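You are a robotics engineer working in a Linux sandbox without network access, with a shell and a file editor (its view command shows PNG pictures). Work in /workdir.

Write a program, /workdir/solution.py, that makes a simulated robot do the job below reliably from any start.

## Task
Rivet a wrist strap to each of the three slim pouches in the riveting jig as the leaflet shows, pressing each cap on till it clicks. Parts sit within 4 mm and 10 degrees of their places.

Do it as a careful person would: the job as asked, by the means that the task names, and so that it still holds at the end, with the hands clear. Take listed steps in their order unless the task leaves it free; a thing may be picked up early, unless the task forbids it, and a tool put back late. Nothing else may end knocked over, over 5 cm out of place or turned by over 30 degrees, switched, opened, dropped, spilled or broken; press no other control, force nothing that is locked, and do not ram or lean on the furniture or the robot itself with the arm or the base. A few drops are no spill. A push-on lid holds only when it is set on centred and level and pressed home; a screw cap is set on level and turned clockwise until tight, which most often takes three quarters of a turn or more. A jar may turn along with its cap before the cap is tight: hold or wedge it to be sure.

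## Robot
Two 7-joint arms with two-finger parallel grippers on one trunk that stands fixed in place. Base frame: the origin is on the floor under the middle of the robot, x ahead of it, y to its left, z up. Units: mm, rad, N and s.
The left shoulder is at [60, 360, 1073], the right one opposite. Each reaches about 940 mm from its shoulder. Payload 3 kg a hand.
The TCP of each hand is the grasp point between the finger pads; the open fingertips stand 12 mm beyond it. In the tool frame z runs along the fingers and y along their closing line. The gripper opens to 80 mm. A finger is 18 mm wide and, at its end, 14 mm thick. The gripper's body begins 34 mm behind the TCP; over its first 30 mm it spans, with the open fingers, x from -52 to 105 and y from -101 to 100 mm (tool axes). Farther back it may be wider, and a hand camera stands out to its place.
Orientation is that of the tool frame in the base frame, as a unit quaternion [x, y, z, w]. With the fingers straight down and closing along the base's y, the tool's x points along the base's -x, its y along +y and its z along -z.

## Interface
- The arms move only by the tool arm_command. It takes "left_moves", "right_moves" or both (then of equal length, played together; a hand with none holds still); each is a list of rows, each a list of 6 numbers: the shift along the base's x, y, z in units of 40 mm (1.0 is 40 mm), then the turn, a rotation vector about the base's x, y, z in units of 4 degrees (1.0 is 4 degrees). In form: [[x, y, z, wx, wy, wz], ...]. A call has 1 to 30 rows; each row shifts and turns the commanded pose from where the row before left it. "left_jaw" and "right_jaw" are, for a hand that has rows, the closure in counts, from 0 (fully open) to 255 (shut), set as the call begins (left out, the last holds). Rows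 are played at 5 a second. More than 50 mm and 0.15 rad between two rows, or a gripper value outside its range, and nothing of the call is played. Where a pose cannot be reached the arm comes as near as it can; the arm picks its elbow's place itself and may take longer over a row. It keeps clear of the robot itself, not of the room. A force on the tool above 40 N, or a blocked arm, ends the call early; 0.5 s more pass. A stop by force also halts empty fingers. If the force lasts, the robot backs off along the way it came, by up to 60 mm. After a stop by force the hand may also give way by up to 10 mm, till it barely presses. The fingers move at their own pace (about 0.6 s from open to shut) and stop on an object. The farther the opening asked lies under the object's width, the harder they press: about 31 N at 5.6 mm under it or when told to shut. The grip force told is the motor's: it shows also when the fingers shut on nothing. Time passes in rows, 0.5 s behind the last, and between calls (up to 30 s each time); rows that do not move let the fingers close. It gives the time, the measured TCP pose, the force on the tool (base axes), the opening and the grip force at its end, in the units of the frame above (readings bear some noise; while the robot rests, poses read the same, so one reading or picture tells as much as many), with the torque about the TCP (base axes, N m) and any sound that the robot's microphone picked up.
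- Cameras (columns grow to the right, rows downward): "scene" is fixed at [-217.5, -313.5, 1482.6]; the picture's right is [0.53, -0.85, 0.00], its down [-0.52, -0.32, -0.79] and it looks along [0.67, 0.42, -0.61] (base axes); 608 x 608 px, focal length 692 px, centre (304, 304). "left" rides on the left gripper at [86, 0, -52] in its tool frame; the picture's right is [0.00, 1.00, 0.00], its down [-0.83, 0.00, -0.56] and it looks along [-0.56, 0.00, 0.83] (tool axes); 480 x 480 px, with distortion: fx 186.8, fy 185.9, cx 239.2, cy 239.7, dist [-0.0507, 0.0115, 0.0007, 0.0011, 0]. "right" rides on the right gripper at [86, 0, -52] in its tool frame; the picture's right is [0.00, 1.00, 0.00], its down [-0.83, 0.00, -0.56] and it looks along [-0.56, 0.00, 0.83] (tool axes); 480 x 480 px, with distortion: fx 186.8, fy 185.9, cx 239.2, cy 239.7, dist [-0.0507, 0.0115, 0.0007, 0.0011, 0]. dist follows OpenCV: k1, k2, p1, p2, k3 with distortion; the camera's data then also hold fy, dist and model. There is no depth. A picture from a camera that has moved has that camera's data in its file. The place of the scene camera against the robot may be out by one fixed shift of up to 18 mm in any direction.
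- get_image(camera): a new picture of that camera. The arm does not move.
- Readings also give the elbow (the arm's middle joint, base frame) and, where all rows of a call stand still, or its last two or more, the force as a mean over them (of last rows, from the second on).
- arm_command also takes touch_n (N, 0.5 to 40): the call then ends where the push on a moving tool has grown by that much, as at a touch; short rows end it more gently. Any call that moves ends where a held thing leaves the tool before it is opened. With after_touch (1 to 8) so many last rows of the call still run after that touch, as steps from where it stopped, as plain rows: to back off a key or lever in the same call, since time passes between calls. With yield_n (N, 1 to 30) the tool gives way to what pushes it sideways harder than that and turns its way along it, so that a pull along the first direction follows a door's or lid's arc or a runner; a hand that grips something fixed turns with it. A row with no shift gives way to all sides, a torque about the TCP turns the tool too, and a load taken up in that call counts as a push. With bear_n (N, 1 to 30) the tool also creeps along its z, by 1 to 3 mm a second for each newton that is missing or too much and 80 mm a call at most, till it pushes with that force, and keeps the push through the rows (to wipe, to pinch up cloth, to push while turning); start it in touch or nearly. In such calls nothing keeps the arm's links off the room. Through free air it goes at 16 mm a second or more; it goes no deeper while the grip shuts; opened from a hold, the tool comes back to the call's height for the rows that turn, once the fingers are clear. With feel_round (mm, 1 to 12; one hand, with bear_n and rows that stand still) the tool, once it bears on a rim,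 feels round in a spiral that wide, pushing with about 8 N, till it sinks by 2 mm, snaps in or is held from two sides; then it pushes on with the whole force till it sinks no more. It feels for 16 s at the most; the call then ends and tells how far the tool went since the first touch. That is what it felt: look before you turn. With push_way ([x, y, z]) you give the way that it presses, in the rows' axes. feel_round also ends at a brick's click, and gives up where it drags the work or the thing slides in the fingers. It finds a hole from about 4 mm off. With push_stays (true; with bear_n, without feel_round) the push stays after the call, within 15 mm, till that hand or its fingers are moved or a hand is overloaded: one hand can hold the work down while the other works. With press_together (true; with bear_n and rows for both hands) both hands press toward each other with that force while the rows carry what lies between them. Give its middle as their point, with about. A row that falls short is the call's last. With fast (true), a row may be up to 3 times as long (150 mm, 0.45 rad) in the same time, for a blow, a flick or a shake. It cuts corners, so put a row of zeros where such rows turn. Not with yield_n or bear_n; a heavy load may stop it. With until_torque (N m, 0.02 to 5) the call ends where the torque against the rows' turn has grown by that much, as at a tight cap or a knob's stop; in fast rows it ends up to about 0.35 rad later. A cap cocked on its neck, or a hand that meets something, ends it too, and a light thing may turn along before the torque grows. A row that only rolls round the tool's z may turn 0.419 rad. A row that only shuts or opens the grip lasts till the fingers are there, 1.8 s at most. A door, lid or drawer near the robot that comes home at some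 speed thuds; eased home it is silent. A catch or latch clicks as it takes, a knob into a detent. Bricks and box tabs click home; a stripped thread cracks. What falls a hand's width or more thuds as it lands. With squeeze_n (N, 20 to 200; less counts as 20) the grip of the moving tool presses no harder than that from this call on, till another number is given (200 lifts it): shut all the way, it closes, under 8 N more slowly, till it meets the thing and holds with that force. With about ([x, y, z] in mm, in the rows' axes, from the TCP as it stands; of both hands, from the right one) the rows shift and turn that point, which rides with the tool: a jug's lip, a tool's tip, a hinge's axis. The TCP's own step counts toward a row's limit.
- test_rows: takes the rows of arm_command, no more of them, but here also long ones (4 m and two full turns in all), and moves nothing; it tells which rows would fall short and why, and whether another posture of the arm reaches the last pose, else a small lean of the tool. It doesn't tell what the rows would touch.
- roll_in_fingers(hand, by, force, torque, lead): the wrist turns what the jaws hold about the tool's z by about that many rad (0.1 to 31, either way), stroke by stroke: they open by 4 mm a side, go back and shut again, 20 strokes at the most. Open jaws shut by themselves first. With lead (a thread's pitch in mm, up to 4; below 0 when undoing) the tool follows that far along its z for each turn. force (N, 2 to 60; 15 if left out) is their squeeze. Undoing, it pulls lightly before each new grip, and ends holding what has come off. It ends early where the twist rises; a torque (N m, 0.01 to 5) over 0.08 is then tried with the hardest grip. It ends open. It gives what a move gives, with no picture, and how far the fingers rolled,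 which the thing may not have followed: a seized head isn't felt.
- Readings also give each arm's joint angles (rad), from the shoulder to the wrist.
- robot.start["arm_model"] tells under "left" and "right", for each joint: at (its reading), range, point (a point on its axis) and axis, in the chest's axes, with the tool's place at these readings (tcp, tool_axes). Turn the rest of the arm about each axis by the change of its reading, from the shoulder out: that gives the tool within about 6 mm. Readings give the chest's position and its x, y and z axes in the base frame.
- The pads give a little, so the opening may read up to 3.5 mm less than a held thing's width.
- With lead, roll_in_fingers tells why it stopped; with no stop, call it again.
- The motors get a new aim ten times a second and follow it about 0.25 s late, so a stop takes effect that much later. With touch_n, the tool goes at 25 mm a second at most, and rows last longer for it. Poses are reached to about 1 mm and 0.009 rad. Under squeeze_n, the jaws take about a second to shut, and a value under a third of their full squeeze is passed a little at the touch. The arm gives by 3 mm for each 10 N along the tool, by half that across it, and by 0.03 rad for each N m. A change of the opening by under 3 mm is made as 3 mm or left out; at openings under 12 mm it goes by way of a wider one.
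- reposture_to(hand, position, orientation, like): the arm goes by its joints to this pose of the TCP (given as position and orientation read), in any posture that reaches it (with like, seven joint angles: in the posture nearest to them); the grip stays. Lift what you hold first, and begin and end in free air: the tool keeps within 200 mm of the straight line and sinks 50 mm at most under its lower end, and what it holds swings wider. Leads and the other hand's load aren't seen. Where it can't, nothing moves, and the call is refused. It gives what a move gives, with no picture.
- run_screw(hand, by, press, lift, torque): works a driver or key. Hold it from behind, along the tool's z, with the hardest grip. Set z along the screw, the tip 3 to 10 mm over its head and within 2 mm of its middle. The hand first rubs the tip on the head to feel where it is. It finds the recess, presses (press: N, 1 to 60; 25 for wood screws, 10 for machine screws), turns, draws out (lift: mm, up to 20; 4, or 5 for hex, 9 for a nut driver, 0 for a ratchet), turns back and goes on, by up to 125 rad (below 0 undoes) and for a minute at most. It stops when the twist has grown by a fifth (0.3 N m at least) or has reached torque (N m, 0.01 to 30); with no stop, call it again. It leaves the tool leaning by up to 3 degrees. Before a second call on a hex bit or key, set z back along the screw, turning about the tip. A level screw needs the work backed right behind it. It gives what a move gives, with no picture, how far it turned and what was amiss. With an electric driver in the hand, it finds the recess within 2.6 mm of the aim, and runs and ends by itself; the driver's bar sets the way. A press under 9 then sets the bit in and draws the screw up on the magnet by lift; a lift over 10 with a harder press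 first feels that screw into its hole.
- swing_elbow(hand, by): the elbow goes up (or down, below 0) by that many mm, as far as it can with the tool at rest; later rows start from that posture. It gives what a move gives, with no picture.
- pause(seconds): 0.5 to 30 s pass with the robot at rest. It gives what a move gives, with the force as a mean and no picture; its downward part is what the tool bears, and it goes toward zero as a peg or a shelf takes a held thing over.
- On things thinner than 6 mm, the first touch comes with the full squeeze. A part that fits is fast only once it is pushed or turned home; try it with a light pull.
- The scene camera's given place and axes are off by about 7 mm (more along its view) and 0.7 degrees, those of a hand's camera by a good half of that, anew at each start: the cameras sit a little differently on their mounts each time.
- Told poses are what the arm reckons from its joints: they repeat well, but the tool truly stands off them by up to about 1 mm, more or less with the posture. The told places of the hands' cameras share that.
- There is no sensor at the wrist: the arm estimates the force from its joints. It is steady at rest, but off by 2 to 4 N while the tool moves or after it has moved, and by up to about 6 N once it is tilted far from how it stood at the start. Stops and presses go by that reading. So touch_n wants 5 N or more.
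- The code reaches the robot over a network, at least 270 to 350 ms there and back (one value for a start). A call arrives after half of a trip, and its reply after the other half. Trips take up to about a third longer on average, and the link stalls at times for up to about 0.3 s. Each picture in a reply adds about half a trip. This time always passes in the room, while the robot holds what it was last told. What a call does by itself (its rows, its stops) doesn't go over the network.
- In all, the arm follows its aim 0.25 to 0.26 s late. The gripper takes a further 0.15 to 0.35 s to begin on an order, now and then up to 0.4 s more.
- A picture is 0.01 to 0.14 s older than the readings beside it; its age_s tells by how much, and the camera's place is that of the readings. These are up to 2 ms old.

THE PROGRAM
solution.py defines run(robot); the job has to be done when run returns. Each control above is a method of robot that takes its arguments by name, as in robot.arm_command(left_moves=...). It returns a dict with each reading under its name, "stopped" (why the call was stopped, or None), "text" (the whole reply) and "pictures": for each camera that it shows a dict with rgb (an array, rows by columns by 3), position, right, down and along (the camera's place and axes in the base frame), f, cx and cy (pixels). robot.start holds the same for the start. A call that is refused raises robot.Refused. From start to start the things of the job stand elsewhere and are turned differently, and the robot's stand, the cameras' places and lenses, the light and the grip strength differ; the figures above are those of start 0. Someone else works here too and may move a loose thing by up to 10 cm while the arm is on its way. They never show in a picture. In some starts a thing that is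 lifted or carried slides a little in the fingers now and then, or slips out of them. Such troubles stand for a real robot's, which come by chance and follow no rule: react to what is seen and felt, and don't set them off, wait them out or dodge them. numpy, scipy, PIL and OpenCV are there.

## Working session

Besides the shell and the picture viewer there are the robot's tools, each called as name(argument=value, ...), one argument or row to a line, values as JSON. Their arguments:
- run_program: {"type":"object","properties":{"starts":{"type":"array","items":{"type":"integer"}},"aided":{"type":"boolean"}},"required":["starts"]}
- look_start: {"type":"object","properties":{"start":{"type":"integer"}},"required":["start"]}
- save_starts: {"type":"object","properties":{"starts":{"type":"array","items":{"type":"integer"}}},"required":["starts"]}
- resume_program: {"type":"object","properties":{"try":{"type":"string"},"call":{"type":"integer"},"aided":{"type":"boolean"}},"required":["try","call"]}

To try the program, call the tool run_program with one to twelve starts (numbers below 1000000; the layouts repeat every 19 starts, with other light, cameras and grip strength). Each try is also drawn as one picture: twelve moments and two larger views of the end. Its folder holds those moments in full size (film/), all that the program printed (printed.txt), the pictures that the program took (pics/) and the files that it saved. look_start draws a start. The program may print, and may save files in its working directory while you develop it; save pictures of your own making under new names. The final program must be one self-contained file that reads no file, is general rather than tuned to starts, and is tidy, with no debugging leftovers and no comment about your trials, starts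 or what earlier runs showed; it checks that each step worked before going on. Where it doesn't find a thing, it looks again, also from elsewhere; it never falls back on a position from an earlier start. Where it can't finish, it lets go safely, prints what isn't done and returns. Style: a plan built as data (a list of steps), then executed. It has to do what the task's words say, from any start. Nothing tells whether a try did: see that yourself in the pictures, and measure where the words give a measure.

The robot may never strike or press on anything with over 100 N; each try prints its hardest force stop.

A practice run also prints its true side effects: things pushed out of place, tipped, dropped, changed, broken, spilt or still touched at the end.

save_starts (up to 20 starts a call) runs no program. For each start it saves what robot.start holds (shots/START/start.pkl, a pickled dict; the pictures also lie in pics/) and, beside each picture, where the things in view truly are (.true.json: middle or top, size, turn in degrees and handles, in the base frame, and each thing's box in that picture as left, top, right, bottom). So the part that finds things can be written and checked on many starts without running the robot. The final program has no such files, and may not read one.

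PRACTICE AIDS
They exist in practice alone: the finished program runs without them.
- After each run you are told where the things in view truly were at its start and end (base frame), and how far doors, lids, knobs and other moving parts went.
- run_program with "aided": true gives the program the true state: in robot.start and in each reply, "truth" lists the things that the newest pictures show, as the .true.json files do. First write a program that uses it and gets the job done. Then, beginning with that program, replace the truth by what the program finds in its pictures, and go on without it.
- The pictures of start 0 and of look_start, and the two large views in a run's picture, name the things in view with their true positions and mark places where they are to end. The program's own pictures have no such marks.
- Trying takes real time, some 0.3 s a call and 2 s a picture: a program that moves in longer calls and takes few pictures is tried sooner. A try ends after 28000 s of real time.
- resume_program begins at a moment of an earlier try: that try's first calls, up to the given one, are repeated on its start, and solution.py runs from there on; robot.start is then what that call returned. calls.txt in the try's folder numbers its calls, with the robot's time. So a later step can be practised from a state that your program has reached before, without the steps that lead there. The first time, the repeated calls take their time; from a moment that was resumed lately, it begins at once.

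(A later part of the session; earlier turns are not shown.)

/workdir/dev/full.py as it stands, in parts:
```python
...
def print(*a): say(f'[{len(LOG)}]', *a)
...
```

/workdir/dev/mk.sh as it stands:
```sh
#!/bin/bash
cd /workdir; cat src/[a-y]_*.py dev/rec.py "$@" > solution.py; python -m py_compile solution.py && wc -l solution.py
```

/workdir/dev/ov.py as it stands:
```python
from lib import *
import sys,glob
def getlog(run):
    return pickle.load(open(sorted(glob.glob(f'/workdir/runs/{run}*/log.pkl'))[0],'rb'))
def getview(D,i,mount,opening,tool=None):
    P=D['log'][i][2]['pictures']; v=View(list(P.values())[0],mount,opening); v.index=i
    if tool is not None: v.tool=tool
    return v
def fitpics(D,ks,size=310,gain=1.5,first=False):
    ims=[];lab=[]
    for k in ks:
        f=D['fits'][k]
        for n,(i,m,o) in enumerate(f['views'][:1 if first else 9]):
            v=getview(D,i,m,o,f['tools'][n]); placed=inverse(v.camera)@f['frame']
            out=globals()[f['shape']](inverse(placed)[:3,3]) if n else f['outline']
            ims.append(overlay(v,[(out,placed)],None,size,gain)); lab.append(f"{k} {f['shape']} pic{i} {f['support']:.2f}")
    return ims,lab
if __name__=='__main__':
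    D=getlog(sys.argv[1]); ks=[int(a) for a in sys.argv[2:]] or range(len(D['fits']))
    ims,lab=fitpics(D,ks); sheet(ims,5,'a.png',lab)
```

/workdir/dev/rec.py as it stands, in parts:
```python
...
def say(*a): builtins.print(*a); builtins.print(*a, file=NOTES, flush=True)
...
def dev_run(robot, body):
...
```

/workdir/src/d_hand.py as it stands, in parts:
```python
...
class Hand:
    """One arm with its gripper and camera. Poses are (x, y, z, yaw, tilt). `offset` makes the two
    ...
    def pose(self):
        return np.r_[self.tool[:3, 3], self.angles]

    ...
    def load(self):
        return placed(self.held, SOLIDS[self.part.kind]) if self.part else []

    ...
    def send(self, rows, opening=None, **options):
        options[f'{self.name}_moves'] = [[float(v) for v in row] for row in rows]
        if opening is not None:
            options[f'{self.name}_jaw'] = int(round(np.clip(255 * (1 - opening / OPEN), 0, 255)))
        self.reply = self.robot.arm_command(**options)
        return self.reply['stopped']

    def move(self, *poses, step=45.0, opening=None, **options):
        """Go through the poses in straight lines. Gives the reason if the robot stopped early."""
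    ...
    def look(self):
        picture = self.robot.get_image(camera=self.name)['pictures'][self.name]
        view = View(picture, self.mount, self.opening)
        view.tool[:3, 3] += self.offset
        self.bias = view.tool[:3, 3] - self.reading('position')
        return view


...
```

```bash
cd /workdir; python dev/ov.py 020_start45 69 70 71 72 74 85 87 89 96 98; python - <<'EOF'
import pickle
D=pickle.load(open('/workdir/runs/020_start45/log.pkl','rb'))
for i in (94,100,109,118,134,151):
    r=D['log'][i][2]
    print(i,r['left_position'],[(t['name'],t['centre'],t.get('yaw'),t.get('tilt')) for t in r['truth'] if ('pouch' in t['name'] or 'post' in t['name'])])
print(D['log'][100][2]['truth'][0])
EOF
sed -n '/#95 /,/#109 /p' runs/020_start45/notes.txt | cut -c1-130
```

```text
  #95 t=182.1 l [496.5, 276.2, 754.1] F [0.1, 1.1, 1.6] w 68.2 {'touch_n': 8}  
  #96 t=184.7 l [496.6, 276.2, 754.4] F [0.0, 1.2, 1.9] w 45.2 {'left_jaw': 255}  
  #97 t=186.1 l [496.3, 276.4, 794.7] F [1.1, 0.9, -1.7] w 45.2   
  #98 t=188.0 l [533.8, 188.7, 793.7] F [0.3, 1.2, 0.8] w 45.2   
  #99 t=189.7 l [541.6, 171.6, 793.6] F [2.0, 1.9, -0.8] w 45.2 {'touch_n': 10}  
  fit69 post_shape pics [100] at [469.75 160.75 756.74] yaw 0.0 lean 0.0 moved [ 0.39 -0.21 -0.  ] support 0.67
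  fit70 <lambda> pics [100] at [486.99 162.46 778.29] yaw -0.4 lean 1.1 moved [-0.05  1.65 -0.68] support 0.59
  #101 t=191.6 l [524.3, 170.1, 787.0] F [1.0, -1.0, -0.1] w 45.2   
  #102 t=192.7 l [524.5, 169.9, 783.1] F [0.6, -0.1, 0.2] w 45.2   
  #103 t=195.4 l [524.3, 169.9, 775.8] F [-0.1, -0.2, 2.2] w 45.2 {'touch_n': 5} stopped in row 9 (left hand): the force on the to
height pouch 10.7 off [ 0.01 -0.52]
  #104 t=196.5 l [524.1, 170.2, 778.8] F [0.0, -0.8, -1.9] w 45.2   
  #105 t=197.6 l [524.5, 170.1, 784.1] F [0.2, 0.6, -1.5] w 45.2   
  #106 t=200.2 l [524.5, 170.1, 775.7] F [0.0, 0.2, 0.2] w 45.2 {'touch_n': 5} stopped in row 9 (left hand): the force on the tool
height pouch 10.6 off [0.13 0.12]
  #107 t=201.2 l [524.3, 170.1, 779.6] F [0.2, 1.4, -2.2] w 45.2   
  #108 t=203.1 l [541.3, 170.3, 794.7] F [0.2, 1.1, -2.8] w 45.2 {'touch_n': 10}  
  fit71 post_shape pics [109] at [470.05 160.75 756.74] yaw 0.0 lean 0.0 moved [ 0.69 -0.2  -0.  ] support 0.72
  fit72 <lambda> pics [109] at [487.69 160.03 778.  ] yaw 0.7 lean 1.2 moved [ 0.8  -0.72 -1.55] support 0.74
  #110 t=205.2 l [523.6, 170.2, 787.8] F [1.9, 0.1, -0.2] w 45.2   
  #111 t=206.2 l [523.8, 169.9, 785.1] F [0.7, 0.4, -0.5] w 45.2   
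  #112 t=209.3 l [524.0, 170.1, 775.7] F [0.9, 0.4, 1.5] w 45.2 {'touch_n': 5} stopped in row 11 (left hand): the force on the too
height pouch 9.2 off [ 0.22 -0.55]
  #113 t=210.3 l [524.0, 169.8, 779.5] F [0.6, 0.6, -1.0] w 45.2   
  #114 t=211.4 l [523.2, 170.5, 784.8] F [1.1, 1.6, -2.1] w 45.2   
  #115 t=214.3 l [523.2, 170.3, 775.5] F [-0.9, 0.6, 1.8] w 45.2 {'touch_n': 5} stopped in row 11 (left hand): the force on the to
height pouch 9.1 off [-0.71  0.19]
  #116 t=215.4 l [523.0, 170.6, 779.0] F [-1.4, 1.0, 1.4] w 45.2   
  #117 t=217.3 l [541.4, 170.3, 796.2] F [-1.7, 1.8, -0.3] w 45.2 {'touch_n': 10}  
  fit73 post_shape pics [118] at [469.49 161.35 756.74] yaw -0.0 lean 0.0 moved [0.14 0.4  0.  ] support 0.56
  fit74 <lambda> pics [118] at [487.9  160.48 779.38] yaw -0.4 lean 0.3 moved [ 0.32 -0.05  0.08] support 0.81
  #119 t=219.3 l [522.1, 171.9, 788.3] F [2.3, 0.3, -0.2] w 45.2   
  #120 t=220.4 l [523.1, 171.1, 784.7] F [0.7, 0.4, -0.3] w 45.2   
  #121 t=223.5 l [523.1, 171.1, 775.6] F [0.1, 1.1, 1.4] w 45.2 {'touch_n': 5} stopped in row 11 (left hand): the force on the too
height pouch 9.0 off [ 0.15 -0.5 ]
  #122 t=224.5 l [522.7, 171.3, 778.6] F [0.7, 0.5, -1.2] w 45.2   
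  #123 t=225.8 l [523.1, 171.1, 785.3] F [0.6, 1.5, -1.6] w 45.2   
  #124 t=228.7 l [523.1, 171.0, 775.7] F [0.5, 0.1, 2.4] w 45.2 {'touch_n': 5} stopped in row 10 (left hand): the force on the too
height pouch 9.1 off [ 0.15 -0.6 ]
  #125 t=229.8 l [522.7, 171.3, 779.5] F [0.3, 0.9, -0.3] w 45.2   
[126] lay a pouch over the left post: the pouch does not go over its post
== lay a pouch over the left post (call 126)
  #126 t=231.6 l [522.7, 171.1, 796.8] F [0.8, 0.1, -1.1] w 45.2   
  #127 t=233.8 l [506.1, 275.8, 797.3] F [2.0, -2.7, -0.5] w 45.2   
  #128 t=234.9 l [505.5, 275.8, 781.4] F [-0.9, 0.9, 1.3] w 45.2   
  #129 t=239.9 l [506.0, 275.7, 754.8] F [0.3, 0.2, 0.6] w 45.2 {'touch_n': 6} stopped in row 21 (left hand): the force on the too
  #130 t=241.8 l [506.0, 275.7, 754.8] F [0.0, 0.3, -0.1] w 70.2 {'left_jaw': 32}  
  #131 t=243.4 l [505.7, 275.5, 779.4] F [1.0, -0.6, -2.3] w 70.2   
  #132 t=245.0 l [505.2, 275.5, 791.2] F [0.4, 1.8, -0.7] w 30.4 {'left_jaw': 159}  
  #133 t=246.4 l [587.8, 275.7, 838.0] F [-1.0, 1.3, -2.0] w 30.4 {'left_jaw': 159}  
  fit75 pouch_shape pics [134] at [452.33 265.27 739.94] yaw -0.3 lean 0.0 moved [ 0.16 -0.66  0.  ] support 0.56
  fit76 pouch_shape pics [134] at [576.97 286.3  739.94] yaw 179.2 lean 0.0 moved [-0.97 -0.5   0.  ] support 0.49
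  fit77 flap_shape pics [134] at [452.32 265.3  739.94] yaw -0.3 lean 0.0 moved [-0.01  0.03  0.  ] support 0.39
  fit78 flap_shape pics [134] at [576.87 286.45 739.94] yaw 179.6 lean 0.0 moved [-0.1   0.15  0.  ] support 0.38
examined pouch [515.06 276.36 739.94] -> [452.32 265.3  739.94] 0 0 0.3894690906948877
  #135 t=248.8 l [491.2, 335.8, 946.4] F [0.4, 1.1, -1.4] w 79.6 {'left_jaw': 0}  
  #137 t=250.8 l [491.9, 214.9, 947.3] F [-0.1, 2.4, -0.1] w 79.6 {'left_jaw': 0}  
  #139 t=252.9 l [591.6, 216.2, 947.5] F [-2.1, 1.0, 0.3] w 79.6 {'left_jaw': 0}  
  #141 t=255.0 l [591.1, 336.0, 948.6] F [-0.1, -0.9, 0.3] w 79.6 {'left_jaw': 0}  
  #143 t=257.8 l [584.7, 276.0, 836.7] F [1.2, 0.2, 0.6] w 30.4 {'left_jaw': 159}  
  fit79 pouch_shape pics [144] at [451.05 265.46 739.94] yaw -0.5 lean 0.0 moved [ 1.03 -1.98  0.  ] support 0.67
  fit80 pouch_shape pics [144] at [577.11 285.72 739.94] yaw 178.8 lean 0.0 moved [0.79 0.88 0.  ] support 0.48
  fit81 flap_shape pics [144] at [451.05 265.49 739.94] yaw -0.5 lean 0.0 moved [0.   0.02 0.  ] support 0.78
  fit82 flap_shape pics [144] at [576.92 285.58 739.94] yaw 179.4 lean 0.0 moved [-0.19 -0.14 -0.  ] support 0.41
examined pouch [513.17 276.14 739.94] -> [451.05 265.49 739.94] -1 0 0.7777777777777778
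grip pouch [451.05 265.49 739.94] left Grip(pose=array([506.15, 275.95, 754.94,  -0.51,   0.  ]), opening=68, width=46.5, grade=0)
  #145 t=259.9 l [506.5, 274.7, 791.6] F [1.8, 0.9, -0.8] w 68.2 {'left_jaw': 38}  
  fit83 pouch_shape pics [146] at [450.91 265.22 739.94] yaw -1.0 lean 0.0 moved [-0.14 -0.27  0.  ] support 0.68
  #147 t=263.2 l [506.8, 275.0, 754.7] F [0.1, -0.7, 1.6] w 68.2 {'touch_n': 8}  
  #148 t=265.7 l [506.9, 275.0, 754.9] F [-0.6, -0.7, 4.9] w 45.2 {'left_jaw': 255}  
  #149 t=267.2 l [505.8, 274.6, 794.1] F [0.8, -0.2, -1.3] w 45.2   
  #150 t=269.3 l [542.3, 172.0, 793.9] F [0.8, 1.0, -0.6] w 45.2   
  fit84 post_shape pics [151] at [469.65 160.66 756.74] yaw 0.0 lean 0.0 moved [ 0.29 -0.3  -0.  ] support 0.84
  fit85 <lambda> pics [151] at [487.77 161.48 777.79] yaw 0.4 lean 0.4 moved [ 1.34  0.28 -0.69] support 0.62
  #152 t=271.2 l [524.0, 170.4, 788.8] F [3.6, -1.5, -0.4] w 45.2   
  #153 t=272.3 l [524.5, 170.6, 784.2] F [2.7, 0.5, 0.1] w 45.2   
  #154 t=275.1 l [524.7, 170.2, 776.4] F [0.5, 1.0, 0.9] w 45.2 {'touch_n': 5} stopped in row 9 (left hand): the force on the tool
height pouch 10.5 off [ 0.39 -0.56]
  #155 t=276.2 l [524.7, 170.2, 780.4] F [-0.8, 1.5, -2.3] w 45.2   
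  #156 t=277.2 l [524.0, 170.8, 784.0] F [-0.2, 0.7, -2.0] w 45.2   
  #157 t=279.9 l [524.1, 170.6, 776.6] F [-0.1, 1.2, 1.0] w 45.2 {'touch_n': 5} stopped in row 9 (left hand): the force on the too
height pouch 10.7 off [-0.21 -0.16]
  #158 t=280.9 l [523.7, 170.8, 780.3] F [0.6, -0.8, -2.4] w 45.2   
  #159 t=282.8 l [541.5, 170.5, 795.5] F [-1.4, 0.9, -2.1] w 45.2 {'touch_n': 10}  
  fit86 post_shape pics [160] at [469.51 160.76 756.74] yaw 0.0 lean 0.0 moved [ 0.15 -0.19 -0.  ] support 0.72
  fit87 <lambda> pics [160] at [486.58 160.9  779.38] yaw -0.3 lean 0.8 moved [-0.24  0.17  0.21] support 0.65
  #161 t=284.9 l [524.1, 170.6, 787.9] F [1.6, 0.3, -1.1] w 45.2   
  #162 t=286.0 l [524.2, 170.4, 784.8] F [0.4, 1.1, 1.6] w 45.2   
  #163 t=289.1 l [524.4, 170.2, 775.8] F [0.8, 0.9, 1.4] w 45.2 {'touch_n': 5} stopped in row 11 (left hand): the force on the too
height pouch 10.1 off [-0.04 -0.66]
  #164 t=290.1 l [524.5, 170.2, 779.5] F [0.8, 0.2, -2.1] w 45.2   
  #165 t=291.2 l [524.0, 170.8, 785.0] F [1.6, 0.3, -2.5] w 45.2   
  #166 t=293.9 l [524.0, 171.1, 776.4] F [0.5, -1.7, 2.0] w 45.2 {'touch_n': 5} stopped in row 10 (left hand): the force on the to
height pouch 10.5 off [-0.47  0.63]
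  #167 t=295.0 l [523.7, 171.0, 780.4] F [-0.2, 0.8, -0.2] w 45.2   
  #168 t=296.9 l [541.2, 171.5, 795.8] F [-1.4, 0.1, -0.5] w 45.2 {'touch_n': 10}  
  fit88 post_shape pics [169] at [469.39 161.07 756.74] yaw -0.0 lean 0.0 moved [0.03 0.12 0.  ] support 0.60
  fit89 <lambda> pics [169] at [487.53 161.63 778.24] yaw 0.0 lean 0.9 moved [ 1.09 -0.54 -1.48] support 0.80
  #170 t=298.9 l [522.9, 170.6, 789.1] F [1.8, 0.8, -0.7] w 45.2   
  #171 t=300.0 l [523.7, 171.5, 786.1] F [-0.3, 1.1, 0.3] w 45.2   
  #172 t=303.0 l [523.9, 171.1, 776.4] F [0.1, 1.7, 1.3] w 45.2 {'touch_n': 5} stopped in row 11 (left hand): the force on the too
height pouch 9.1 off [0.79 0.12]
  #173 t=304.0 l [523.3, 171.3, 780.2] F [-0.9, 0.9, 0.9] w 45.2   
  #174 t=305.1 l [522.2, 171.1, 785.3] F [0.3, 0.5, -0.9] w 45.2   
  #175 t=308.0 l [521.9, 170.9, 776.6] F [0.8, 0.9, 1.0] w 45.2 {'touch_n': 5} stopped in row 10 (left hand): the force on the too
height pouch 9.3 off [-1.29  0.35]
  #176 t=309.1 l [521.6, 171.2, 780.4] F [-0.1, 0.5, -1.8] w 45.2   
[177] lay a pouch over the left post: the pouch does not go over its post
== lay a pouch over the left post (call 177)
  #177 t=310.9 l [522.1, 171.5, 797.2] F [-0.1, 0.5, -2.3] w 45.2   
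  #178 t=313.1 l [505.9, 274.7, 797.4] F [0.8, -1.2, -0.9] w 45.2   
  #179 t=314.1 l [506.8, 275.3, 782.6] F [-0.6, -0.1, -0.7] w 45.2   
  #180 t=319.1 l [507.1, 275.9, 755.2] F [1.7, 0.4, 1.9] w 45.2 {'touch_n': 6} stopped in row 20 (left hand): the force on the too
  #181 t=321.0 l [506.3, 276.0, 755.1] F [0.7, 0.5, -0.8] w 70.6 {'left_jaw': 32}  
  #182 t=322.6 l [506.2, 276.1, 779.6] F [-0.5, 1.2, -1.0] w 70.6   
  #183 t=324.2 l [506.1, 276.3, 791.8] F [1.4, 0.3, 0.1] w 30.4 {'left_jaw': 159}  
  #184 t=325.9 l [586.3, 275.2, 837.3] F [-0.3, 0.3, -1.2] w 30.4 {'left_jaw': 159}  
  fit90 pouch_shape pics [185] at [450.86 265.72 739.94] yaw 0.1 lean 0.0 moved [-1.26  0.62  0.  ] support 0.57
  fit91 pouch_shape pics [185] at [576.36 287.48 739.94] yaw 179.6 lean 0.0 moved [-1.11 -0.86  0.  ] support 0.51
  fit92 flap_shape pics [185] at [450.86 265.71 739.94] yaw 0.1 lean 0.0 moved [ 0.   -0.01  0.  ] support 0.50
  fit93 flap_shape pics [185] at [576.27 287.47 739.94] yaw -179.9 lean 0.0 moved [-0.09 -0.02  0.  ] support 0.41
examined pouch [514.8  276.72 739.94] -> [450.86 265.71 739.94] 0 0 0.5
grip pouch [450.86 265.71 739.94] left Grip(pose=array([505.85, 276.72, 754.94,   0.06,   0.  ]), opening=68, width=46.5, grade=0)
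  #186 t=328.0 l [506.4, 276.3, 792.4] F [1.9, -0.2, -0.7] w 68.2 {'left_jaw': 38}  
  fit94 pouch_shape pics [187] at [450.58 265.58 739.94] yaw -0.6 lean 0.0 moved [-0.28 -0.13  0.  ] support 0.67
  #188 t=331.2 l [505.4, 276.0, 754.6] F [-0.1, 1.1, 1.7] w 68.2 {'touch_n': 8}  
  #189 t=333.9 l [505.5, 276.0, 754.8] F [0.4, 0.7, 4.2] w 45.2 {'left_jaw': 255}  
  #190 t=335.3 l [505.4, 275.9, 794.3] F [0.3, 1.2, -0.5] w 45.2   
  #191 t=337.6 l [540.9, 172.2, 794.3] F [0.4, 1.5, 1.1] w 45.2   
  fit95 post_shape pics [192] at [470.01 160.83 756.74] yaw -0.0 lean 0.0 moved [ 0.66 -0.12  0.  ] support 0.68
  fit96 <lambda> pics [192] at [486.96 161.47 777.93] yaw 0.9 lean 0.8 moved [ 1.01  0.08 -1.7 ] support 0.71
  #193 t=339.6 l [524.7, 171.1, 788.6] F [-0.1, 1.4, -0.7] w 45.2   
  #194 t=340.6 l [523.5, 170.6, 784.4] F [0.1, 1.2, 1.1] w 45.2   
  #195 t=343.7 l [524.0, 170.8, 775.4] F [-1.5, 0.2, 1.1] w 45.2 {'touch_n': 5} stopped in row 11 (left hand): the force on the to
height pouch 9.5 off [-0.26  0.09]
  #196 t=344.7 l [523.9, 170.6, 779.1] F [0.4, 0.1, -1.0] w 45.2   
  #197 t=345.8 l [523.2, 172.1, 784.9] F [0.8, 0.6, -3.5] w 45.2   
  #198 t=348.5 l [523.1, 171.5, 775.9] F [0.3, 1.1, 1.8] w 45.2 {'touch_n': 5} stopped in row 9 (left hand): the force on the tool
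height pouch 9.5 off [-1.    0.86]
  #199 t=349.6 l [523.0, 171.6, 779.4] F [1.0, 2.1, -0.7] w 45.2   
  #200 t=351.5 l [541.1, 171.4, 796.1] F [0.0, 2.2, -1.5] w 45.2 {'touch_n': 10}  
  fit97 post_shape pics [201] at [470.01 160.99 756.74] yaw -0.0 lean 0.0 moved [0.66 0.04 0.  ] support 0.63
  fit98 <lambda> pics [201] at [488.02 161.67 778.93] yaw -0.2 lean 1.2 moved [ 0.84 -0.26 -0.55] support 0.82
  #202 t=353.5 l [523.1, 171.5, 788.5] F [2.1, 0.8, -0.1] w 45.2   
  #203 t=354.6 l [523.2, 171.2, 785.5] F [0.4, 2.2, -0.2] w 45.2   
  #204 t=357.7 l [523.9, 170.4, 775.7] F [0.9, 2.7, 1.3] w 45.2 {'touch_n': 5} stopped in row 11 (left hand): the force on the too
height pouch 8.9 off [ 0.7  -0.38]
  #205 t=358.8 l [523.0, 171.0, 779.0] F [0.2, 1.7, -1.0] w 45.2   
  #206 t=360.1 l [523.4, 170.9, 785.1] F [-0.2, 0.8, -2.1] w 45.2   
  #207 t=363.2 l [523.5, 170.8, 775.8] F [0.8, 1.4, 1.5] w 45.2 {'touch_n': 5} stopped in row 11 (left hand): the force on the too
height pouch 9.0 off [ 0.38 -0.4 ]
  #208 t=364.3 l [522.9, 170.8, 779.5] F [-0.4, 0.9, -2.0] w 45.2   
  #209 t=366.2 l [539.4, 171.8, 796.6] F [-0.2, 1.0, -1.2] w 45.2 {'touch_n': 10}  
  fit99 post_shape pics [210] at [469.35 161.27 756.74] yaw -0.0 lean 0.0 moved [-0.    0.32  0.  ] support 0.60
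  fit100 <lambda> pics [210] at [486.19 161.81 779.47] yaw -0.3 lean 1.1 moved [ 0.09  0.06 -0.02] support 0.79
  #211 t=368.2 l [522.9, 171.8, 789.0] F [1.2, 0.2, 0.1] w 45.2   
  #212 t=369.3 l [522.1, 172.3, 785.0] F [0.5, 1.4, 0.5] w 45.2   
  #213 t=372.3 l [522.3, 172.3, 775.6] F [-1.3, 1.7, 1.4] w 45.2 {'touch_n': 5} stopped in row 11 (left hand): the force on the to
height pouch 8.6 off [-0.21  0.56]
  #214 t=373.4 l [521.6, 172.3, 778.9] F [-0.5, 1.7, -1.6] w 45.2   
  #215 t=374.6 l [522.6, 171.7, 785.5] F [0.0, 0.6, -1.6] w 45.2   
  #216 t=377.5 l [523.0, 171.3, 775.8] F [0.3, 0.8, 1.0] w 45.2 {'touch_n': 5} stopped in row 10 (left hand): the force on the too
height pouch 8.8 off [ 0.41 -0.01]
  #217 t=378.6 l [522.5, 171.3, 779.6] F [1.0, 1.2, -1.1] w 45.2   
[218] lay a pouch over the left post: the pouch does not go over its post
== lay a pouch over the left post (call 218)
  #218 t=380.3 l [522.5, 171.7, 797.1] F [0.4, 1.5, -2.0] w 45.2   
  #219 t=382.4 l [506.5, 276.7, 797.3] F [-0.6, -0.7, 0.4] w 45.2   
  #220 t=383.4 l [505.8, 275.8, 782.8] F [-0.5, -0.2, 0.4] w 45.2   
  #221 t=388.7 l [505.9, 275.5, 754.8] F [1.0, 1.0, 1.4] w 45.2 {'touch_n': 6} stopped in row 22 (left hand): the force on the too
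  #222 t=390.5 l [506.1, 275.5, 754.8] F [1.9, 0.8, 1.6] w 70.6 {'left_jaw': 32}  
  #223 t=392.3 l [506.1, 275.6, 779.7] F [0.1, 1.2, -2.5] w 70.6   
  #224 t=394.0 l [506.0, 275.8, 791.5] F [-0.6, -1.2, -0.1] w 30.4 {'left_jaw': 159}  
  #225 t=396.2 l [587.1, 276.6, 837.7] F [-0.2, -0.2, 0.2] w 30.4 {'left_jaw': 159}  
  fit101 pouch_shape pics [226] at [452.28 265.12 739.94] yaw -0.0 lean 0.0 moved [-0.69  0.23  0.  ] support 0.61
  fit102 pouch_shape pics [226] at [577.99 286.95 739.94] yaw 179.9 lean 0.0 moved [-0.19 -2.    0.  ] support 0.48
  fit103 flap_shape pics [226] at [452.27 265.18 739.94] yaw -0.1 lean 0.0 moved [-0.01  0.06  0.  ] support 0.75
  fit104 flap_shape pics [226] at [577.9  286.9  739.94] yaw -179.7 lean 0.0 moved [-0.1  -0.05  0.  ] support 0.39
< truncated lines 179-442 >
...0 l [633.3, 521.1, 754.8] F [-0.9, 0.9, 1.7] w 67.5 {'touch_n': 8}  
  #421 t=730.5 l [633.2, 521.1, 754.9] F [-0.6, 0.9, 2.4] w 45.6 {'left_jaw': 255}  
  #422 t=732.0 l [633.1, 520.6, 794.8] F [0.2, 0.4, -1.3] w 45.2   
  #423 t=736.2 l [495.2, 251.9, 794.3] F [0.6, 1.6, 0.1] w 45.2   
  #424 t=739.7 l [539.0, 1.1, 794.9] F [-0.5, 1.6, -1.1] w 45.2   
  #425 t=741.4 l [542.8, -18.4, 793.5] F [-1.0, 2.5, 0.2] w 45.2 {'touch_n': 10}  
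  fit158 post_shape pics [426] at [470.21 -29.21 756.74] yaw 0.0 lean 0.0 moved [ 0.47 -0.5  -0.  ] support 0.74
  fit159 <lambda> pics [426] at [487.78 -27.96 778.15] yaw 0.2 lean 1.6 moved [ 0.47  0.39 -0.61] support 0.52
  #427 t=743.4 l [525.1, -19.3, 787.9] F [1.7, 0.6, 0.1] w 45.2   
  #428 t=744.5 l [525.3, -19.5, 783.0] F [-1.6, 1.3, 1.2] w 45.2   
  #429 t=747.8 l [525.7, -20.4, 775.0] F [1.0, -0.1, 0.2] w 45.2 {'touch_n': 5} stopped in row 12 (left hand): the force on the to
height pouch 10.2 off [ 0.25 -0.26]
  #430 t=748.8 l [525.2, -19.6, 778.7] F [-0.3, 0.0, -2.5] w 45.2   
  #431 t=749.8 l [524.3, -20.2, 784.3] F [1.2, 2.6, -1.3] w 45.2   
  #432 t=752.8 l [524.8, -20.2, 775.6] F [-2.8, 1.5, 2.6] w 45.2 {'touch_n': 5} stopped in row 11 (left hand): the force on the to
height pouch 10.3 off [-0.52  0.01]
  #433 t=753.9 l [524.6, -20.1, 779.3] F [0.1, 0.7, -0.8] w 45.2   
  #434 t=755.8 l [542.9, -19.2, 795.0] F [-1.5, 0.5, -0.4] w 45.2 {'touch_n': 10}  
  fit160 post_shape pics [435] at [470.05 -29.27 756.74] yaw 0.0 lean 0.0 moved [ 0.32 -0.55 -0.  ] support 0.81
  fit161 <lambda> pics [435] at [488.79 -29.31 778.06] yaw -0.0 lean 0.3 moved [ 1.23 -0.56 -0.74] support 0.84
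  #436 t=757.7 l [523.1, -18.9, 788.3] F [1.9, -0.6, -0.1] w 45.2   
  #437 t=758.8 l [524.2, -19.5, 785.4] F [0.1, 0.8, 0.3] w 45.2   
  #438 t=761.9 l [524.4, -19.6, 775.4] F [-1.7, 1.0, 1.8] w 45.2 {'touch_n': 5} stopped in row 11 (left hand): the force on the to
height pouch 8.7 off [ 0.18 -0.49]
  #439 t=762.9 l [523.9, -19.3, 779.3] F [0.5, 1.5, -1.1] w 45.2   
  #440 t=764.0 l [523.9, -19.2, 785.1] F [-1.6, 1.7, -3.4] w 45.2   
  #441 t=766.2 l [523.5, -19.2, 779.1] F [0.0, 0.4, 0.1] w 45.2 {'touch_n': 5} stopped in row 7 (left hand): the force on the tool
height pouch 12.3 off [-0.69 -0.06]
  #442 t=767.3 l [523.7, -18.8, 782.8] F [0.9, 0.8, -1.2] w 45.2   
  #443 t=769.1 l [541.8, -19.3, 795.8] F [-2.5, 1.9, -1.5] w 45.2 {'touch_n': 10}  
  fit162 post_shape pics [444] at [470.01 -29.19 756.74] yaw 0.0 lean 0.0 moved [ 0.28 -0.47 -0.  ] support 0.69
  fit163 <lambda> pics [444] at [487.73 -29.48 779.16] yaw 0.0 lean 0.4 moved [0.04 0.03 0.  ] support 0.85
  #445 t=771.2 l [523.9, -19.1, 788.6] F [1.1, 0.5, 0.3] w 45.2   
  #446 t=772.2 l [524.4, -19.0, 784.8] F [-0.8, 0.6, 0.6] w 45.2   
  #447 t=775.8 l [524.4, -19.3, 774.5] F [-1.1, 1.9, 0.9] w 45.2 {'touch_n': 5} stopped in row 13 (left hand): the force on the to
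height pouch 8.4 off [ 0.16 -0.26]
  #448 t=776.8 l [524.1, -18.8, 778.3] F [-1.1, 1.3, -3.0] w 45.2   
  #449 t=778.1 l [524.2, -18.4, 784.6] F [0.1, 1.8, -2.6] w 45.2   
  #450 t=781.1 l [524.0, -18.4, 774.7] F [0.6, 1.0, 0.6] w 45.2 {'touch_n': 5} stopped in row 11 (left hand): the force on the too
height pouch 8.4 off [-0.14  0.39]
  #451 t=782.2 l [523.8, -18.5, 778.7] F [-1.1, 0.1, -1.4] w 45.2   
[452] lay a pouch over the right post: the pouch does not go over its post
== lay a pouch over the right post (call 452)
  #452 t=784.8 l [523.7, -18.3, 796.8] F [-0.2, 1.1, -2.7] w 45.2   
  #453 t=788.1 l [346.6, -24.6, 797.0] F [0.6, 1.4, 0.3] w 45.2   
  #454 t=789.1 l [345.5, -24.0, 781.2] F [-0.1, 1.3, 1.3] w 45.2   
  #455 t=794.3 l [345.9, -24.7, 755.2] F [1.0, 1.3, 1.7] w 45.2 {'touch_n': 6} stopped in row 21 (left hand): the force on the too
  #456 t=796.1 l [345.3, -23.9, 755.0] F [-0.3, -0.3, 0.4] w 70.6 {'left_jaw': 32}  
  #457 t=797.8 l [345.3, -23.9, 779.8] F [-0.8, 0.8, -0.3] w 70.6   
  #458 t=799.5 l [345.3, -23.6, 791.0] F [0.3, 0.0, -1.4] w 30.4 {'left_jaw': 159}  
  #459 t=803.1 l [417.9, -33.2, 838.3] F [-1.4, 2.4, -1.2] w 30.4 {'left_jaw': 159}  
  fit164 pouch_shape pics [460] at [333.3   31.67 739.94] yaw -89.5 lean 0.0 moved [-1.11  1.82  0.  ] support 0.87
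  fit165 pouch_shape pics [460] at [356.24 -93.86 739.94] yaw 90.5 lean 0.0 moved [-1.14  1.7   0.  ] support 0.64
  fit166 flap_shape pics [460] at [333.31  31.66 739.94] yaw -89.5 lean 0.0 moved [ 0.02 -0.01  0.  ] support 0.93
  fit167 flap_shape pics [460] at [356.35 -93.89 739.94] yaw 90.3 lean 0.0 moved [ 0.11 -0.03  0.  ] support 0.52
examined pouch [345.89 -32.86 739.94] -> [333.31  31.66 739.94] -89 0 0.929597876107562
grip pouch [333.31  31.66 739.94] left Grip(pose=array([344.76, -23.24, 754.94, -89.49,   0.  ]), opening=68, width=46.5, grade=0)
  #461 t=807.0 l [344.7, -23.7, 790.9] F [1.6, 0.3, 0.4] w 68.2 {'left_jaw': 38}  
  fit168 pouch_shape pics [462] at [333.02  31.19 739.94] yaw -90.0 lean 0.0 moved [-0.3  -0.47  0.  ] support 0.71
  #463 t=810.2 l [344.0, -24.4, 755.0] F [-0.7, -0.1, 0.7] w 68.2 {'touch_n': 8}  
  #464 t=812.8 l [343.9, -24.3, 755.0] F [-0.8, -0.1, 0.7] w 45.6 {'left_jaw': 255}  
  #465 t=814.3 l [344.5, -23.5, 795.5] F [-0.8, 1.5, -2.4] w 45.6   
  #466 t=817.3 l [520.9, -20.2, 793.7] F [-1.8, -0.5, -0.2] w 45.6   
  #467 t=819.2 l [542.1, -17.9, 794.2] F [-2.7, 1.0, -1.1] w 45.6 {'touch_n': 10}  
  fit169 post_shape pics [468] at [469.98 -29.16 756.74] yaw 0.0 lean 0.0 moved [ 0.25 -0.44 -0.  ] support 0.86
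  fit170 <lambda> pics [468] at [487.39 -27.6  779.28] yaw 1.0 lean 1.8 moved [ 0.09  0.78 -0.39] support 0.51
  #469 t=821.1 l [524.9, -20.4, 787.2] F [1.1, 0.9, 0.3] w 45.6   
  #470 t=822.1 l [524.8, -21.2, 783.1] F [-0.8, 0.6, 0.2] w 45.6   
  #471 t=826.7 l [525.1, -21.2, 764.8] F [0.5, 0.7, 0.9] w 45.6 {'touch_n': 5} stopped in row 18 (left hand): the force on the too
height pouch -0.2 off [ 0.22 -0.46]
  #472 t=828.5 l [525.1, -21.2, 764.8] F [0.4, 0.9, 0.7] w 70.6 {'left_jaw': 32}  
  #473 t=830.2 l [524.7, -20.9, 795.1] F [-1.1, 1.3, -1.2] w 70.6   
  fit171 pouch_shape pics [474] at [470.54 -29.78 749.94] yaw 0.0 lean 0.0 moved [ 0.55 -0.62  0.  ] support 0.51
== lay a strap tab over the middle post (call 475)
grip tab [ 513.34 -218.77  760.94] right Grip(pose=array([ 512.34, -218.74,  773.54,   -2.17,    0.  ]), opening=32, width=20.8, g
  #475 t=834.6 l [329.3, 559.1, 998.7] F [0.2, 0.4, -0.7] w 70.6   
  #476 t=837.5 r [512.7, -220.2, 792.0] F [0.8, -2.3, 2.8] w 32.4 {'right_jaw': 153}  
  fit172 tab_shape pics [477] at [ 513.28 -218.31  760.94] yaw -2.1 lean 0.0 moved [-0.06  0.47  0.  ] support 0.85
  #478 t=839.9 r [512.6, -219.6, 772.6] F [2.2, -2.8, 2.4] w 32.4 {'touch_n': 8}  
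  #479 t=841.9 r [512.9, -219.2, 772.7] F [1.8, -1.8, 1.6] w 20.7 {'right_jaw': 255}  
  #480 t=843.2 r [512.6, -219.7, 812.5] F [-1.1, -1.2, 2.2] w 20.7   
  #481 t=846.9 r [469.7, 45.3, 813.6] F [1.9, -0.3, 1.1] w 20.7   
  #482 t=848.1 r [469.1, 44.6, 796.9] F [0.8, -2.6, 0.2] w 20.7   
  fit173 bare_stem_shape pics [483] at [469.59  65.55 756.74] yaw -0.0 lean 0.0 moved [ 0.   -0.64 -0.  ] support 1.00
  fit174 tab_shape pics [483] at [469.33  45.58 785.31] yaw 0.3 lean 0.2 moved [-0.3   0.05  0.  ] support 0.62
  #484 t=850.4 r [469.2, 65.7, 787.7] F [1.4, -0.8, 3.0] w 20.7   
  #485 t=854.0 r [469.7, 64.0, 774.8] F [0.4, -2.1, 2.9] w 20.7 {'touch_n': 5} stopped in row 14 (right hand): the force on the to
height tab 0.8 off [ 0.33 -0.59]
  #486 t=855.8 r [469.2, 63.3, 774.7] F [0.1, -1.9, 2.9] w 33.5 {'right_jaw': 147}  
  #487 t=857.5 r [469.3, 63.7, 799.3] F [0.0, -0.4, 1.8] w 33.5   
  fit175 tab_shape pics [488] at [469.87  65.25 762.44] yaw -0.2 lean 0.0 moved [ 0.29 -0.31  0.  ] support 0.41
== lay a strap tab over the right post (call 489)
grip tab [ 511.44 -268.74  760.94] right Grip(pose=array([ 510.44, -268.7 ,  773.54,   -2.17,    0.  ]), opening=32, width=20.8, g
  #489 t=860.5 r [510.6, -270.2, 791.9] F [1.0, -1.2, 2.7] w 33.5 {'right_jaw': 153}  
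  fit176 tab_shape pics [490] at [ 511.6  -268.49  760.94] yaw -2.1 lean 0.0 moved [ 0.16  0.25 -0.  ] support 0.87
  #491 t=863.0 r [510.4, -269.0, 772.9] F [1.5, 0.0, 1.3] w 33.5 {'touch_n': 8}  
  #492 t=865.2 r [510.3, -269.0, 773.2] F [1.3, 0.5, 1.4] w 20.7 {'right_jaw': 255}  
  #493 t=866.5 r [510.3, -269.0, 812.8] F [-0.8, -0.4, 1.1] w 20.7   
  #494 t=869.9 r [468.3, -49.8, 814.9] F [1.1, -1.7, 2.0] w 20.7   
  #495 t=871.1 r [468.5, -49.4, 798.0] F [-0.2, -2.9, 3.4] w 20.7   
  fit177 bare_stem_shape pics [496] at [469.9  -29.53 756.74] yaw -0.0 lean 0.0 moved [ 0.16 -0.81 -0.  ] support 0.83
  fit178 tab_shape pics [496] at [469.44 -48.11 785.3 ] yaw 0.9 lean 0.4 moved [-0.25  0.28 -0.01] support 0.60
  #497 t=873.4 r [469.1, -30.4, 789.0] F [0.3, -1.2, 1.4] w 20.7   
  #498 t=877.2 r [469.0, -30.6, 774.9] F [-0.5, -1.2, 4.7] w 20.7 {'touch_n': 5} stopped in row 15 (right hand): the force on the 
height tab -0.2 off [0.06 0.27]
  #499 t=878.9 r [469.0, -30.5, 775.0] F [-0.5, -1.0, 4.6] w 33.5 {'right_jaw': 147}  
  #500 t=880.5 r [469.2, -30.4, 799.9] F [-0.6, -0.4, 2.5] w 33.5   
  fit179 tab_shape pics [501] at [469.81 -29.49 762.44] yaw -0.6 lean 0.0 moved [-0.09  0.04 -0.  ] support 0.38
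== set a cap on the middle post (call 502)
grip cap [ 609.07 -222.4   758.94] right Grip(pose=array([ 609.07, -222.4 ,  771.74,    0.  ,    0.  ]), opening=26, width=11.7, g
  #502 t=883.2 r [609.5, -223.4, 791.3] F [1.0, -1.4, 1.9] w 25.7 {'right_jaw': 172}  
  fit180 cap_shape pics [503] at [ 609.34 -221.63  758.94] yaw -2.2 lean 0.0 moved [0.27 0.77 0.  ] support 1.00
  #504 t=885.8 r [609.2, -221.8, 771.9] F [2.0, -1.9, 2.4] w 25.7 {'touch_n': 8}  
  #505 t=887.9 r [609.2, -221.8, 772.0] F [1.9, -1.9, 2.3] w 11.7 {'right_jaw': 255}  
  #506 t=889.1 r [609.4, -221.8, 793.1] F [1.5, -0.3, 1.7] w 11.7   
  #507 t=893.2 r [472.7, 65.9, 798.7] F [1.0, -3.2, 1.4] w 11.7   
  fit181 bare_stem_shape pics [508] at [469.52  65.74 756.74] yaw -0.0 lean 0.0 moved [-0.06 -0.45 -0.  ] support 0.78
  fit182 cap_shape pics [508] at [473.68  66.71 786.05] yaw -2.1 lean 0.1 moved [ 0.8  -0.08 -0.  ] support 1.00
  #509 t=895.0 r [469.4, 65.0, 787.4] F [-1.2, 0.2, 2.9] w 11.7   
  #510 t=897.1 r [468.7, 63.9, 782.2] F [0.8, -0.3, 1.8] w 11.7 {'touch_n': 5} stopped in row 7 (right hand): the force on the too
height cap 1.6 off [ 0.15 -1.04]
  #511 t=898.2 r [469.2, 64.6, 786.8] F [1.6, -2.0, 1.3] w 11.7   
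  #512 t=899.3 r [467.9, 65.3, 787.7] F [-0.7, -2.0, 2.0] w 11.7   
  #513 t=901.4 r [468.2, 65.4, 784.1] F [0.6, -1.0, 4.1] w 11.7 {'touch_n': 5} stopped in row 6 (right hand): the force on the too
height cap 3.5 off [-0.35  0.46]
  #514 t=902.5 r [467.7, 64.7, 787.5] F [1.5, 1.3, 3.1] w 11.7   
  #515 t=903.6 r [468.6, 66.6, 787.5] F [2.7, -0.5, 3.6] w 11.7   
  #516 t=906.3 r [469.4, 65.3, 780.7] F [0.6, 1.4, 3.1] w 11.7 {'touch_n': 5} stopped in row 9 (right hand): the force on the tool
height cap 0.1 off [0.85 0.36]
  #517 t=908.1 r [469.4, 65.3, 780.7] F [0.4, 1.3, 1.8] w 27.7 {'right_jaw': 166}  
  #518 t=909.3 r [469.5, 65.5, 796.5] F [1.8, 0.0, 0.7] w 27.7   
  fit183 cap_shape pics [519] at [469.44  66.55 767.94] yaw -0.0 lean 0.0 moved [-0.08  0.81 -0.  ] support 1.00
== press the middle cap till it clicks (call 520)
  #520 t=911.5 r [469.0, 64.7, 794.2] F [0.9, 0.6, 2.3] w 0.0 {'right_jaw': 255}  
  #521 t=912.9 r [469.0, 64.7, 794.2] F [0.9, 0.6, 2.3] w 0.0 {'right_jaw': 255}  
  #522 t=916.3 r [469.5, 65.0, 787.2] F [0.0, -1.1, 4.2] w 0.0 {'touch_n': 5} stopped in row 12 (right hand): the force on the too
press touch 47.10937138349766
  #523 t=917.5 r [469.7, 65.2, 786.9] F [-0.2, -1.4, 6.8] w 0.0   
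  #524 t=918.9 r [469.7, 65.0, 786.7] F [-0.1, -1.0, 8.6] w 0.0   
  #525 t=920.1 r [470.5, 65.4, 786.8] F [1.1, -1.4, 9.9] w 0.0   
  #526 t=921.4 r [471.0, 65.9, 786.4] F [0.9, -2.7, 13.0] w 0.0   
  #527 t=922.6 r [470.7, 66.0, 786.3] F [1.4, -2.9, 15.0] w 0.0   
  #528 t=923.9 r [471.0, 66.3, 786.1] F [0.3, -3.0, 18.9] w 0.0   
  #529 t=925.2 r [471.4, 66.4, 786.0] F [-1.1, -3.2, 21.1] w 0.0   
  #530 t=926.4 r [471.2, 66.2, 785.2] F [-1.9, -5.1, 21.2] w 0.0   {'heard': 'snap'}
pressed True 12.0 [-1.9 -5.1 21.2]
  #531 t=928.1 r [469.3, 64.8, 803.0] F [0.7, -2.3, 0.4] w 0.0   
== set a cap on the right post (call 532)
grip cap [ 607.17 -272.37  758.94] right Grip(pose=array([ 607.17, -272.37,  771.74,    0.  ,    0.  ]), opening=26, width=11.7, g
  #532 t=930.9 r [607.3, -273.8, 791.9] F [0.3, -2.0, 2.1] w 26.1 {'right_jaw': 172}  
  fit184 cap_shape pics [533] at [ 607.56 -271.18  758.94] yaw -2.2 lean 0.0 moved [ 0.39  1.19 -0.  ] support 1.00
  #534 t=933.5 r [607.7, -271.6, 771.2] F [2.4, -2.0, 2.8] w 26.1 {'touch_n': 8}  
  #535 t=935.5 r [607.7, -271.7, 771.4] F [2.4, -1.9, 2.8] w 11.7 {'right_jaw': 255}  
  #536 t=936.8 r [606.8, -271.8, 791.8] F [0.2, 0.0, -1.1] w 11.7   
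  #537 t=940.5 r [473.8, -30.0, 799.1] F [2.1, -1.8, 1.6] w 11.7   
  fit185 bare_stem_shape pics [538] at [469.79 -29.5  756.74] yaw -0.0 lean 0.0 moved [ 0.06 -0.78  0.  ] support 0.94
  fit186 cap_shape pics [538] at [474.22 -28.54 787.07] yaw -2.2 lean 0.0 moved [0.66 0.3  0.  ] support 1.00
  #539 t=942.5 r [470.1, -31.2, 787.3] F [0.9, -0.6, 2.7] w 11.7   
  #540 t=945.4 r [469.5, -30.8, 780.2] F [-0.1, -0.3, 3.2] w 11.7 {'touch_n': 5} stopped in row 9 (right hand): the force on the t
height cap 0.2 off [0.14 0.16]
  #541 t=947.1 r [469.5, -30.8, 780.2] F [-0.2, -0.3, 2.5] w 27.7 {'right_jaw': 166}  
  #542 t=948.3 r [469.8, -30.6, 795.8] F [0.7, -1.9, 0.9] w 27.7   
  fit187 cap_shape pics [543] at [469.44 -29.41 767.94] yaw -0.0 lean 0.0 moved [-0.35  0.09  0.  ] support 0.93
== press the right cap till it clicks (call 544)
  #544 t=950.5 r [469.6, -30.6, 793.7] F [0.7, -2.2, 3.3] w 0.0 {'right_jaw': 255}  
  #545 t=951.9 r [469.6, -30.7, 793.7] F [0.7, -2.2, 3.5] w 0.0 {'right_jaw': 255}  
  #546 t=955.0 r [470.7, -30.2, 787.4] F [0.9, -1.4, 5.0] w 0.0 {'touch_n': 5} stopped in row 11 (right hand): the force on the to
press touch 47.928259069972114
  #547 t=956.2 r [470.6, -30.6, 787.1] F [1.1, -0.3, 7.2] w 0.0   
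  #548 t=957.5 r [471.2, -30.2, 786.9] F [0.3, -1.6, 9.0] w 0.0   
  #549 t=958.7 r [470.9, -29.8, 786.6] F [0.1, -1.6, 11.3] w 0.0   
  #550 t=960.0 r [471.8, -29.2, 786.3] F [0.8, -2.1, 15.8] w 0.0   
  #551 t=961.2 r [471.9, -29.4, 786.2] F [0.7, -2.1, 17.4] w 0.0   
  #552 t=962.5 r [472.0, -29.2, 786.0] F [0.3, -2.3, 19.8] w 0.0   
  #553 t=963.7 r [471.6, -29.1, 785.2] F [-4.0, -2.3, 22.0] w 0.0   {'heard': 'snap'}
pressed True 10.5 [-4.  -2.3 22. ]
  #554 t=965.4 r [470.2, -30.6, 802.2] F [0.9, -1.7, -0.6] w 0.0   
== clear the hands (call 555)
  #555 t=968.9 r [329.8, -560.2, 999.9] F [0.7, 0.4, 2.0] w 0.0   
[556] Not done: lay a pouch over the left post; lay a strap tab over the left post; set a cap on the left post; press the left cap
calls 556 pictures 99 sim 968.9 real 931Traceback (most recent call last):
  File "<stdin>", line 5, in <module>
KeyError: 'left_position'
```

View /workdir/tmp/a.png

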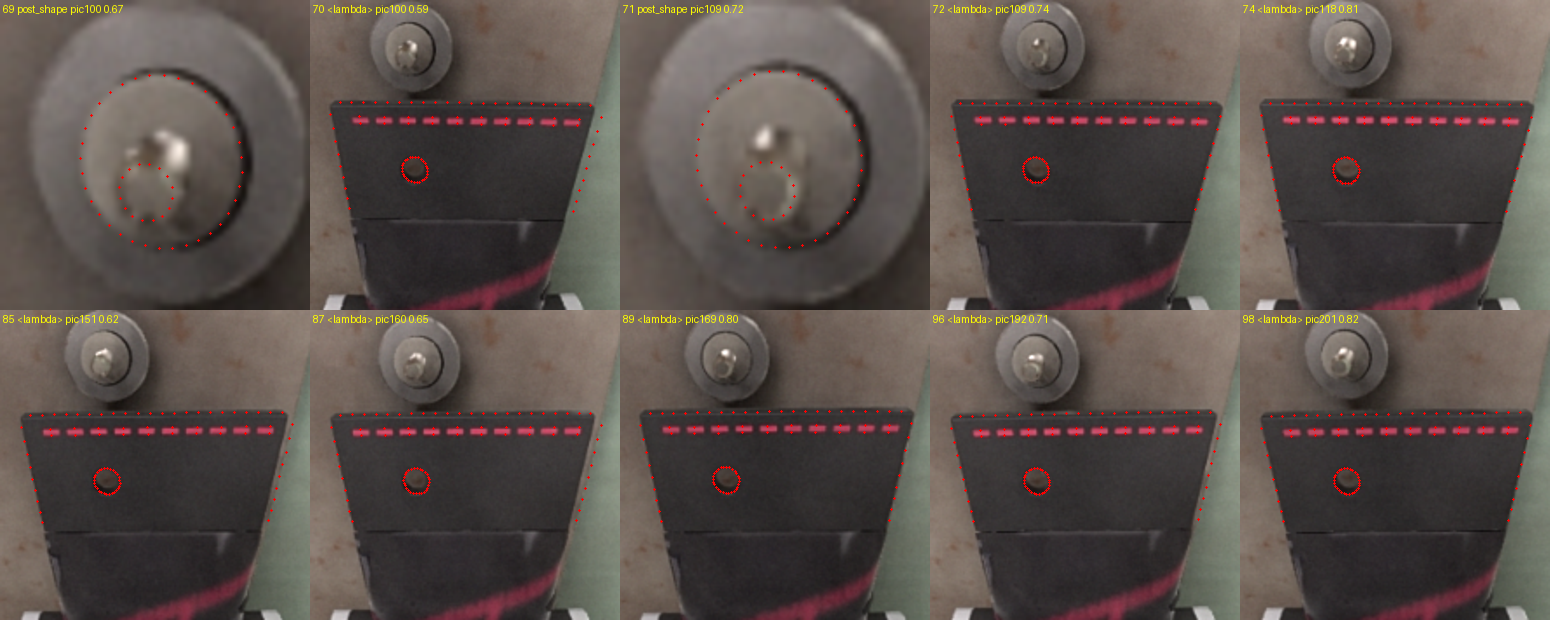

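```bash
cd /workdir; cat > dev/e32.py <<'EOF'
def body(r):
    r.verbose = False
    h = Hand(r, 'left')
    h.angles = np.array([0.0, 0.0])
    h.look()
    out = []
    for y in (167.6, 168.5, 169.4, 170.3, 171.2, 172.1):
        row = []
        for x in (522.5, 523.5, 524.5, 525.5, 526.5):
            h.move(np.r_[x, y, 784, 0, 0], step=6)
            s = h.move(np.r_[x, y, 770, 0, 0], step=1.2, touch_n=5)
            row.append(f'({h.pose[0]:.1f},{h.pose[1]:.1f} {"IN" if h.pose[2] < 772 else "--"})')
            h.send([(0, 0, 5 / 40, 0, 0, 0)] * (3 if h.pose[2] < 772 else 1))
        say(' '.join(row))
    h.move((541.6, 171.6, 793.6, 0, 0), step=6)
    h.look()
def run(robot): dev_run(robot, body)
EOF
dev/mk.sh dev/e32.py
```

```text
1676 solution.py
```

resume_program(
  try="020_start45",
  call=99,
  aided=true,
)

```text
start 45: the program ran to its end; ended at 343 s after 93 calls; force stops 0; side effects: riv pouch0 is still touched; picture: runs/021_start45/film.png
truly, at the start (base frame, mm): rivet post middle [592.0, -141.0, 747.0], turned 173.0 degrees; slim pouch middle [504.0, 277.0, 751.0], turned -175.0 degrees; short strap tab middle [491.0, -219.0, 763.0], turned 178.0 degrees; rivet post middle [533.0, -121.0, 747.0], turned 120.0 degrees; slim pouch middle [427.0, 499.0, 751.0], turned 111.0 degrees; short strap tab middle [489.0, -269.0, 763.0], turned 178.0 degrees; rivet post middle [572.0, -245.0, 756.0], turned -145.0 degrees; slim pouch middle [640.0, 518.0, 751.0], turned 151.0 degrees; short strap tab middle [487.0, -319.0, 763.0], turned 178.0 degrees; rivet cap middle [609.0, -223.0, 763.0], turned -92.0 degrees; rivet cap middle [607.0, -273.0, 763.0], turned -92.0 degrees; rivet cap middle [606.0, -323.0, 763.0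], turned -92.0 degrees; strap leaflet middle [685.0, 65.0, 888.0], turned -90.0 degrees; riveting jig middle [515.0, 65.0, 754.0], turned -90.0 degrees; rivet board middle [545.0, -271.0, 751.0], turned -92.0 degrees; short wrist strap middle [398.0, -316.0, 751.0]
truly, at the end (base frame, mm): rivet post middle [470.0, -30.0, 764.0], turned 131.0 degrees; slim pouch middle [550.0, 171.0, 790.0], turned 180.0 degrees; short strap tab middle [491.0, -219.0, 763.0], turned 178.0 degrees; rivet post middle [470.0, 160.0, 764.0], turned 122.0 degrees; slim pouch middle [427.0, 499.0, 751.0], turned 111.0 degrees; short strap tab middle [489.0, -269.0, 763.0], turned 178.0 degrees; rivet post middle [470.0, 65.0, 764.0], turned -134.0 degrees; slim pouch middle [640.0, 518.0, 751.0], turned 151.0 degrees; short strap tab middle [487.0, -319.0, 763.0], turned 178.0 degrees; rivet cap middle [609.0, -223.0, 763.0], turned -92.0 degrees; rivet cap middle [607.0, -273.0, 763.0], turned -92.0 degrees; rivet cap middle [606.0, -323.0, 763.0], turned -92.0 degrees; riveting jig middle [515.0, 65.0, 754.0], turned -90.0 degrees; strap leaflet middle [685.0, 65.0, 888.0], turned -90.0 degrees; short wrist strap middle [398.0, -316.0, 751.0]; short wrist strap middle [400.0, -266.0, 751.0]
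(523.2,167.9 --) (523.7,167.1 --) (524.1,167.5 --) (526.2,167.7 --) (527.1,167.2 --)
(522.4,168.3 --) (523.3,169.0 --) (524.6,168.5 --) (525.2,168.3 --) (527.0,168.2 --)
(522.0,169.8 --) (524.1,170.5 IN) (524.1,170.1 IN) (525.7,169.0 --) (527.3,169.2 --)
(523.1,169.8 --) (523.1,170.3 IN) (523.8,169.8 IN) (525.2,170.3 --) (526.6,170.5 --)
(523.1,171.1 --) (523.9,170.7 --) (523.9,171.3 --) (525.9,171.9 --) (526.9,171.5 --)
(522.6,172.5 --) (523.4,171.6 --) (524.8,172.1 --) (525.2,171.7 --) (526.5,172.0 --)
```

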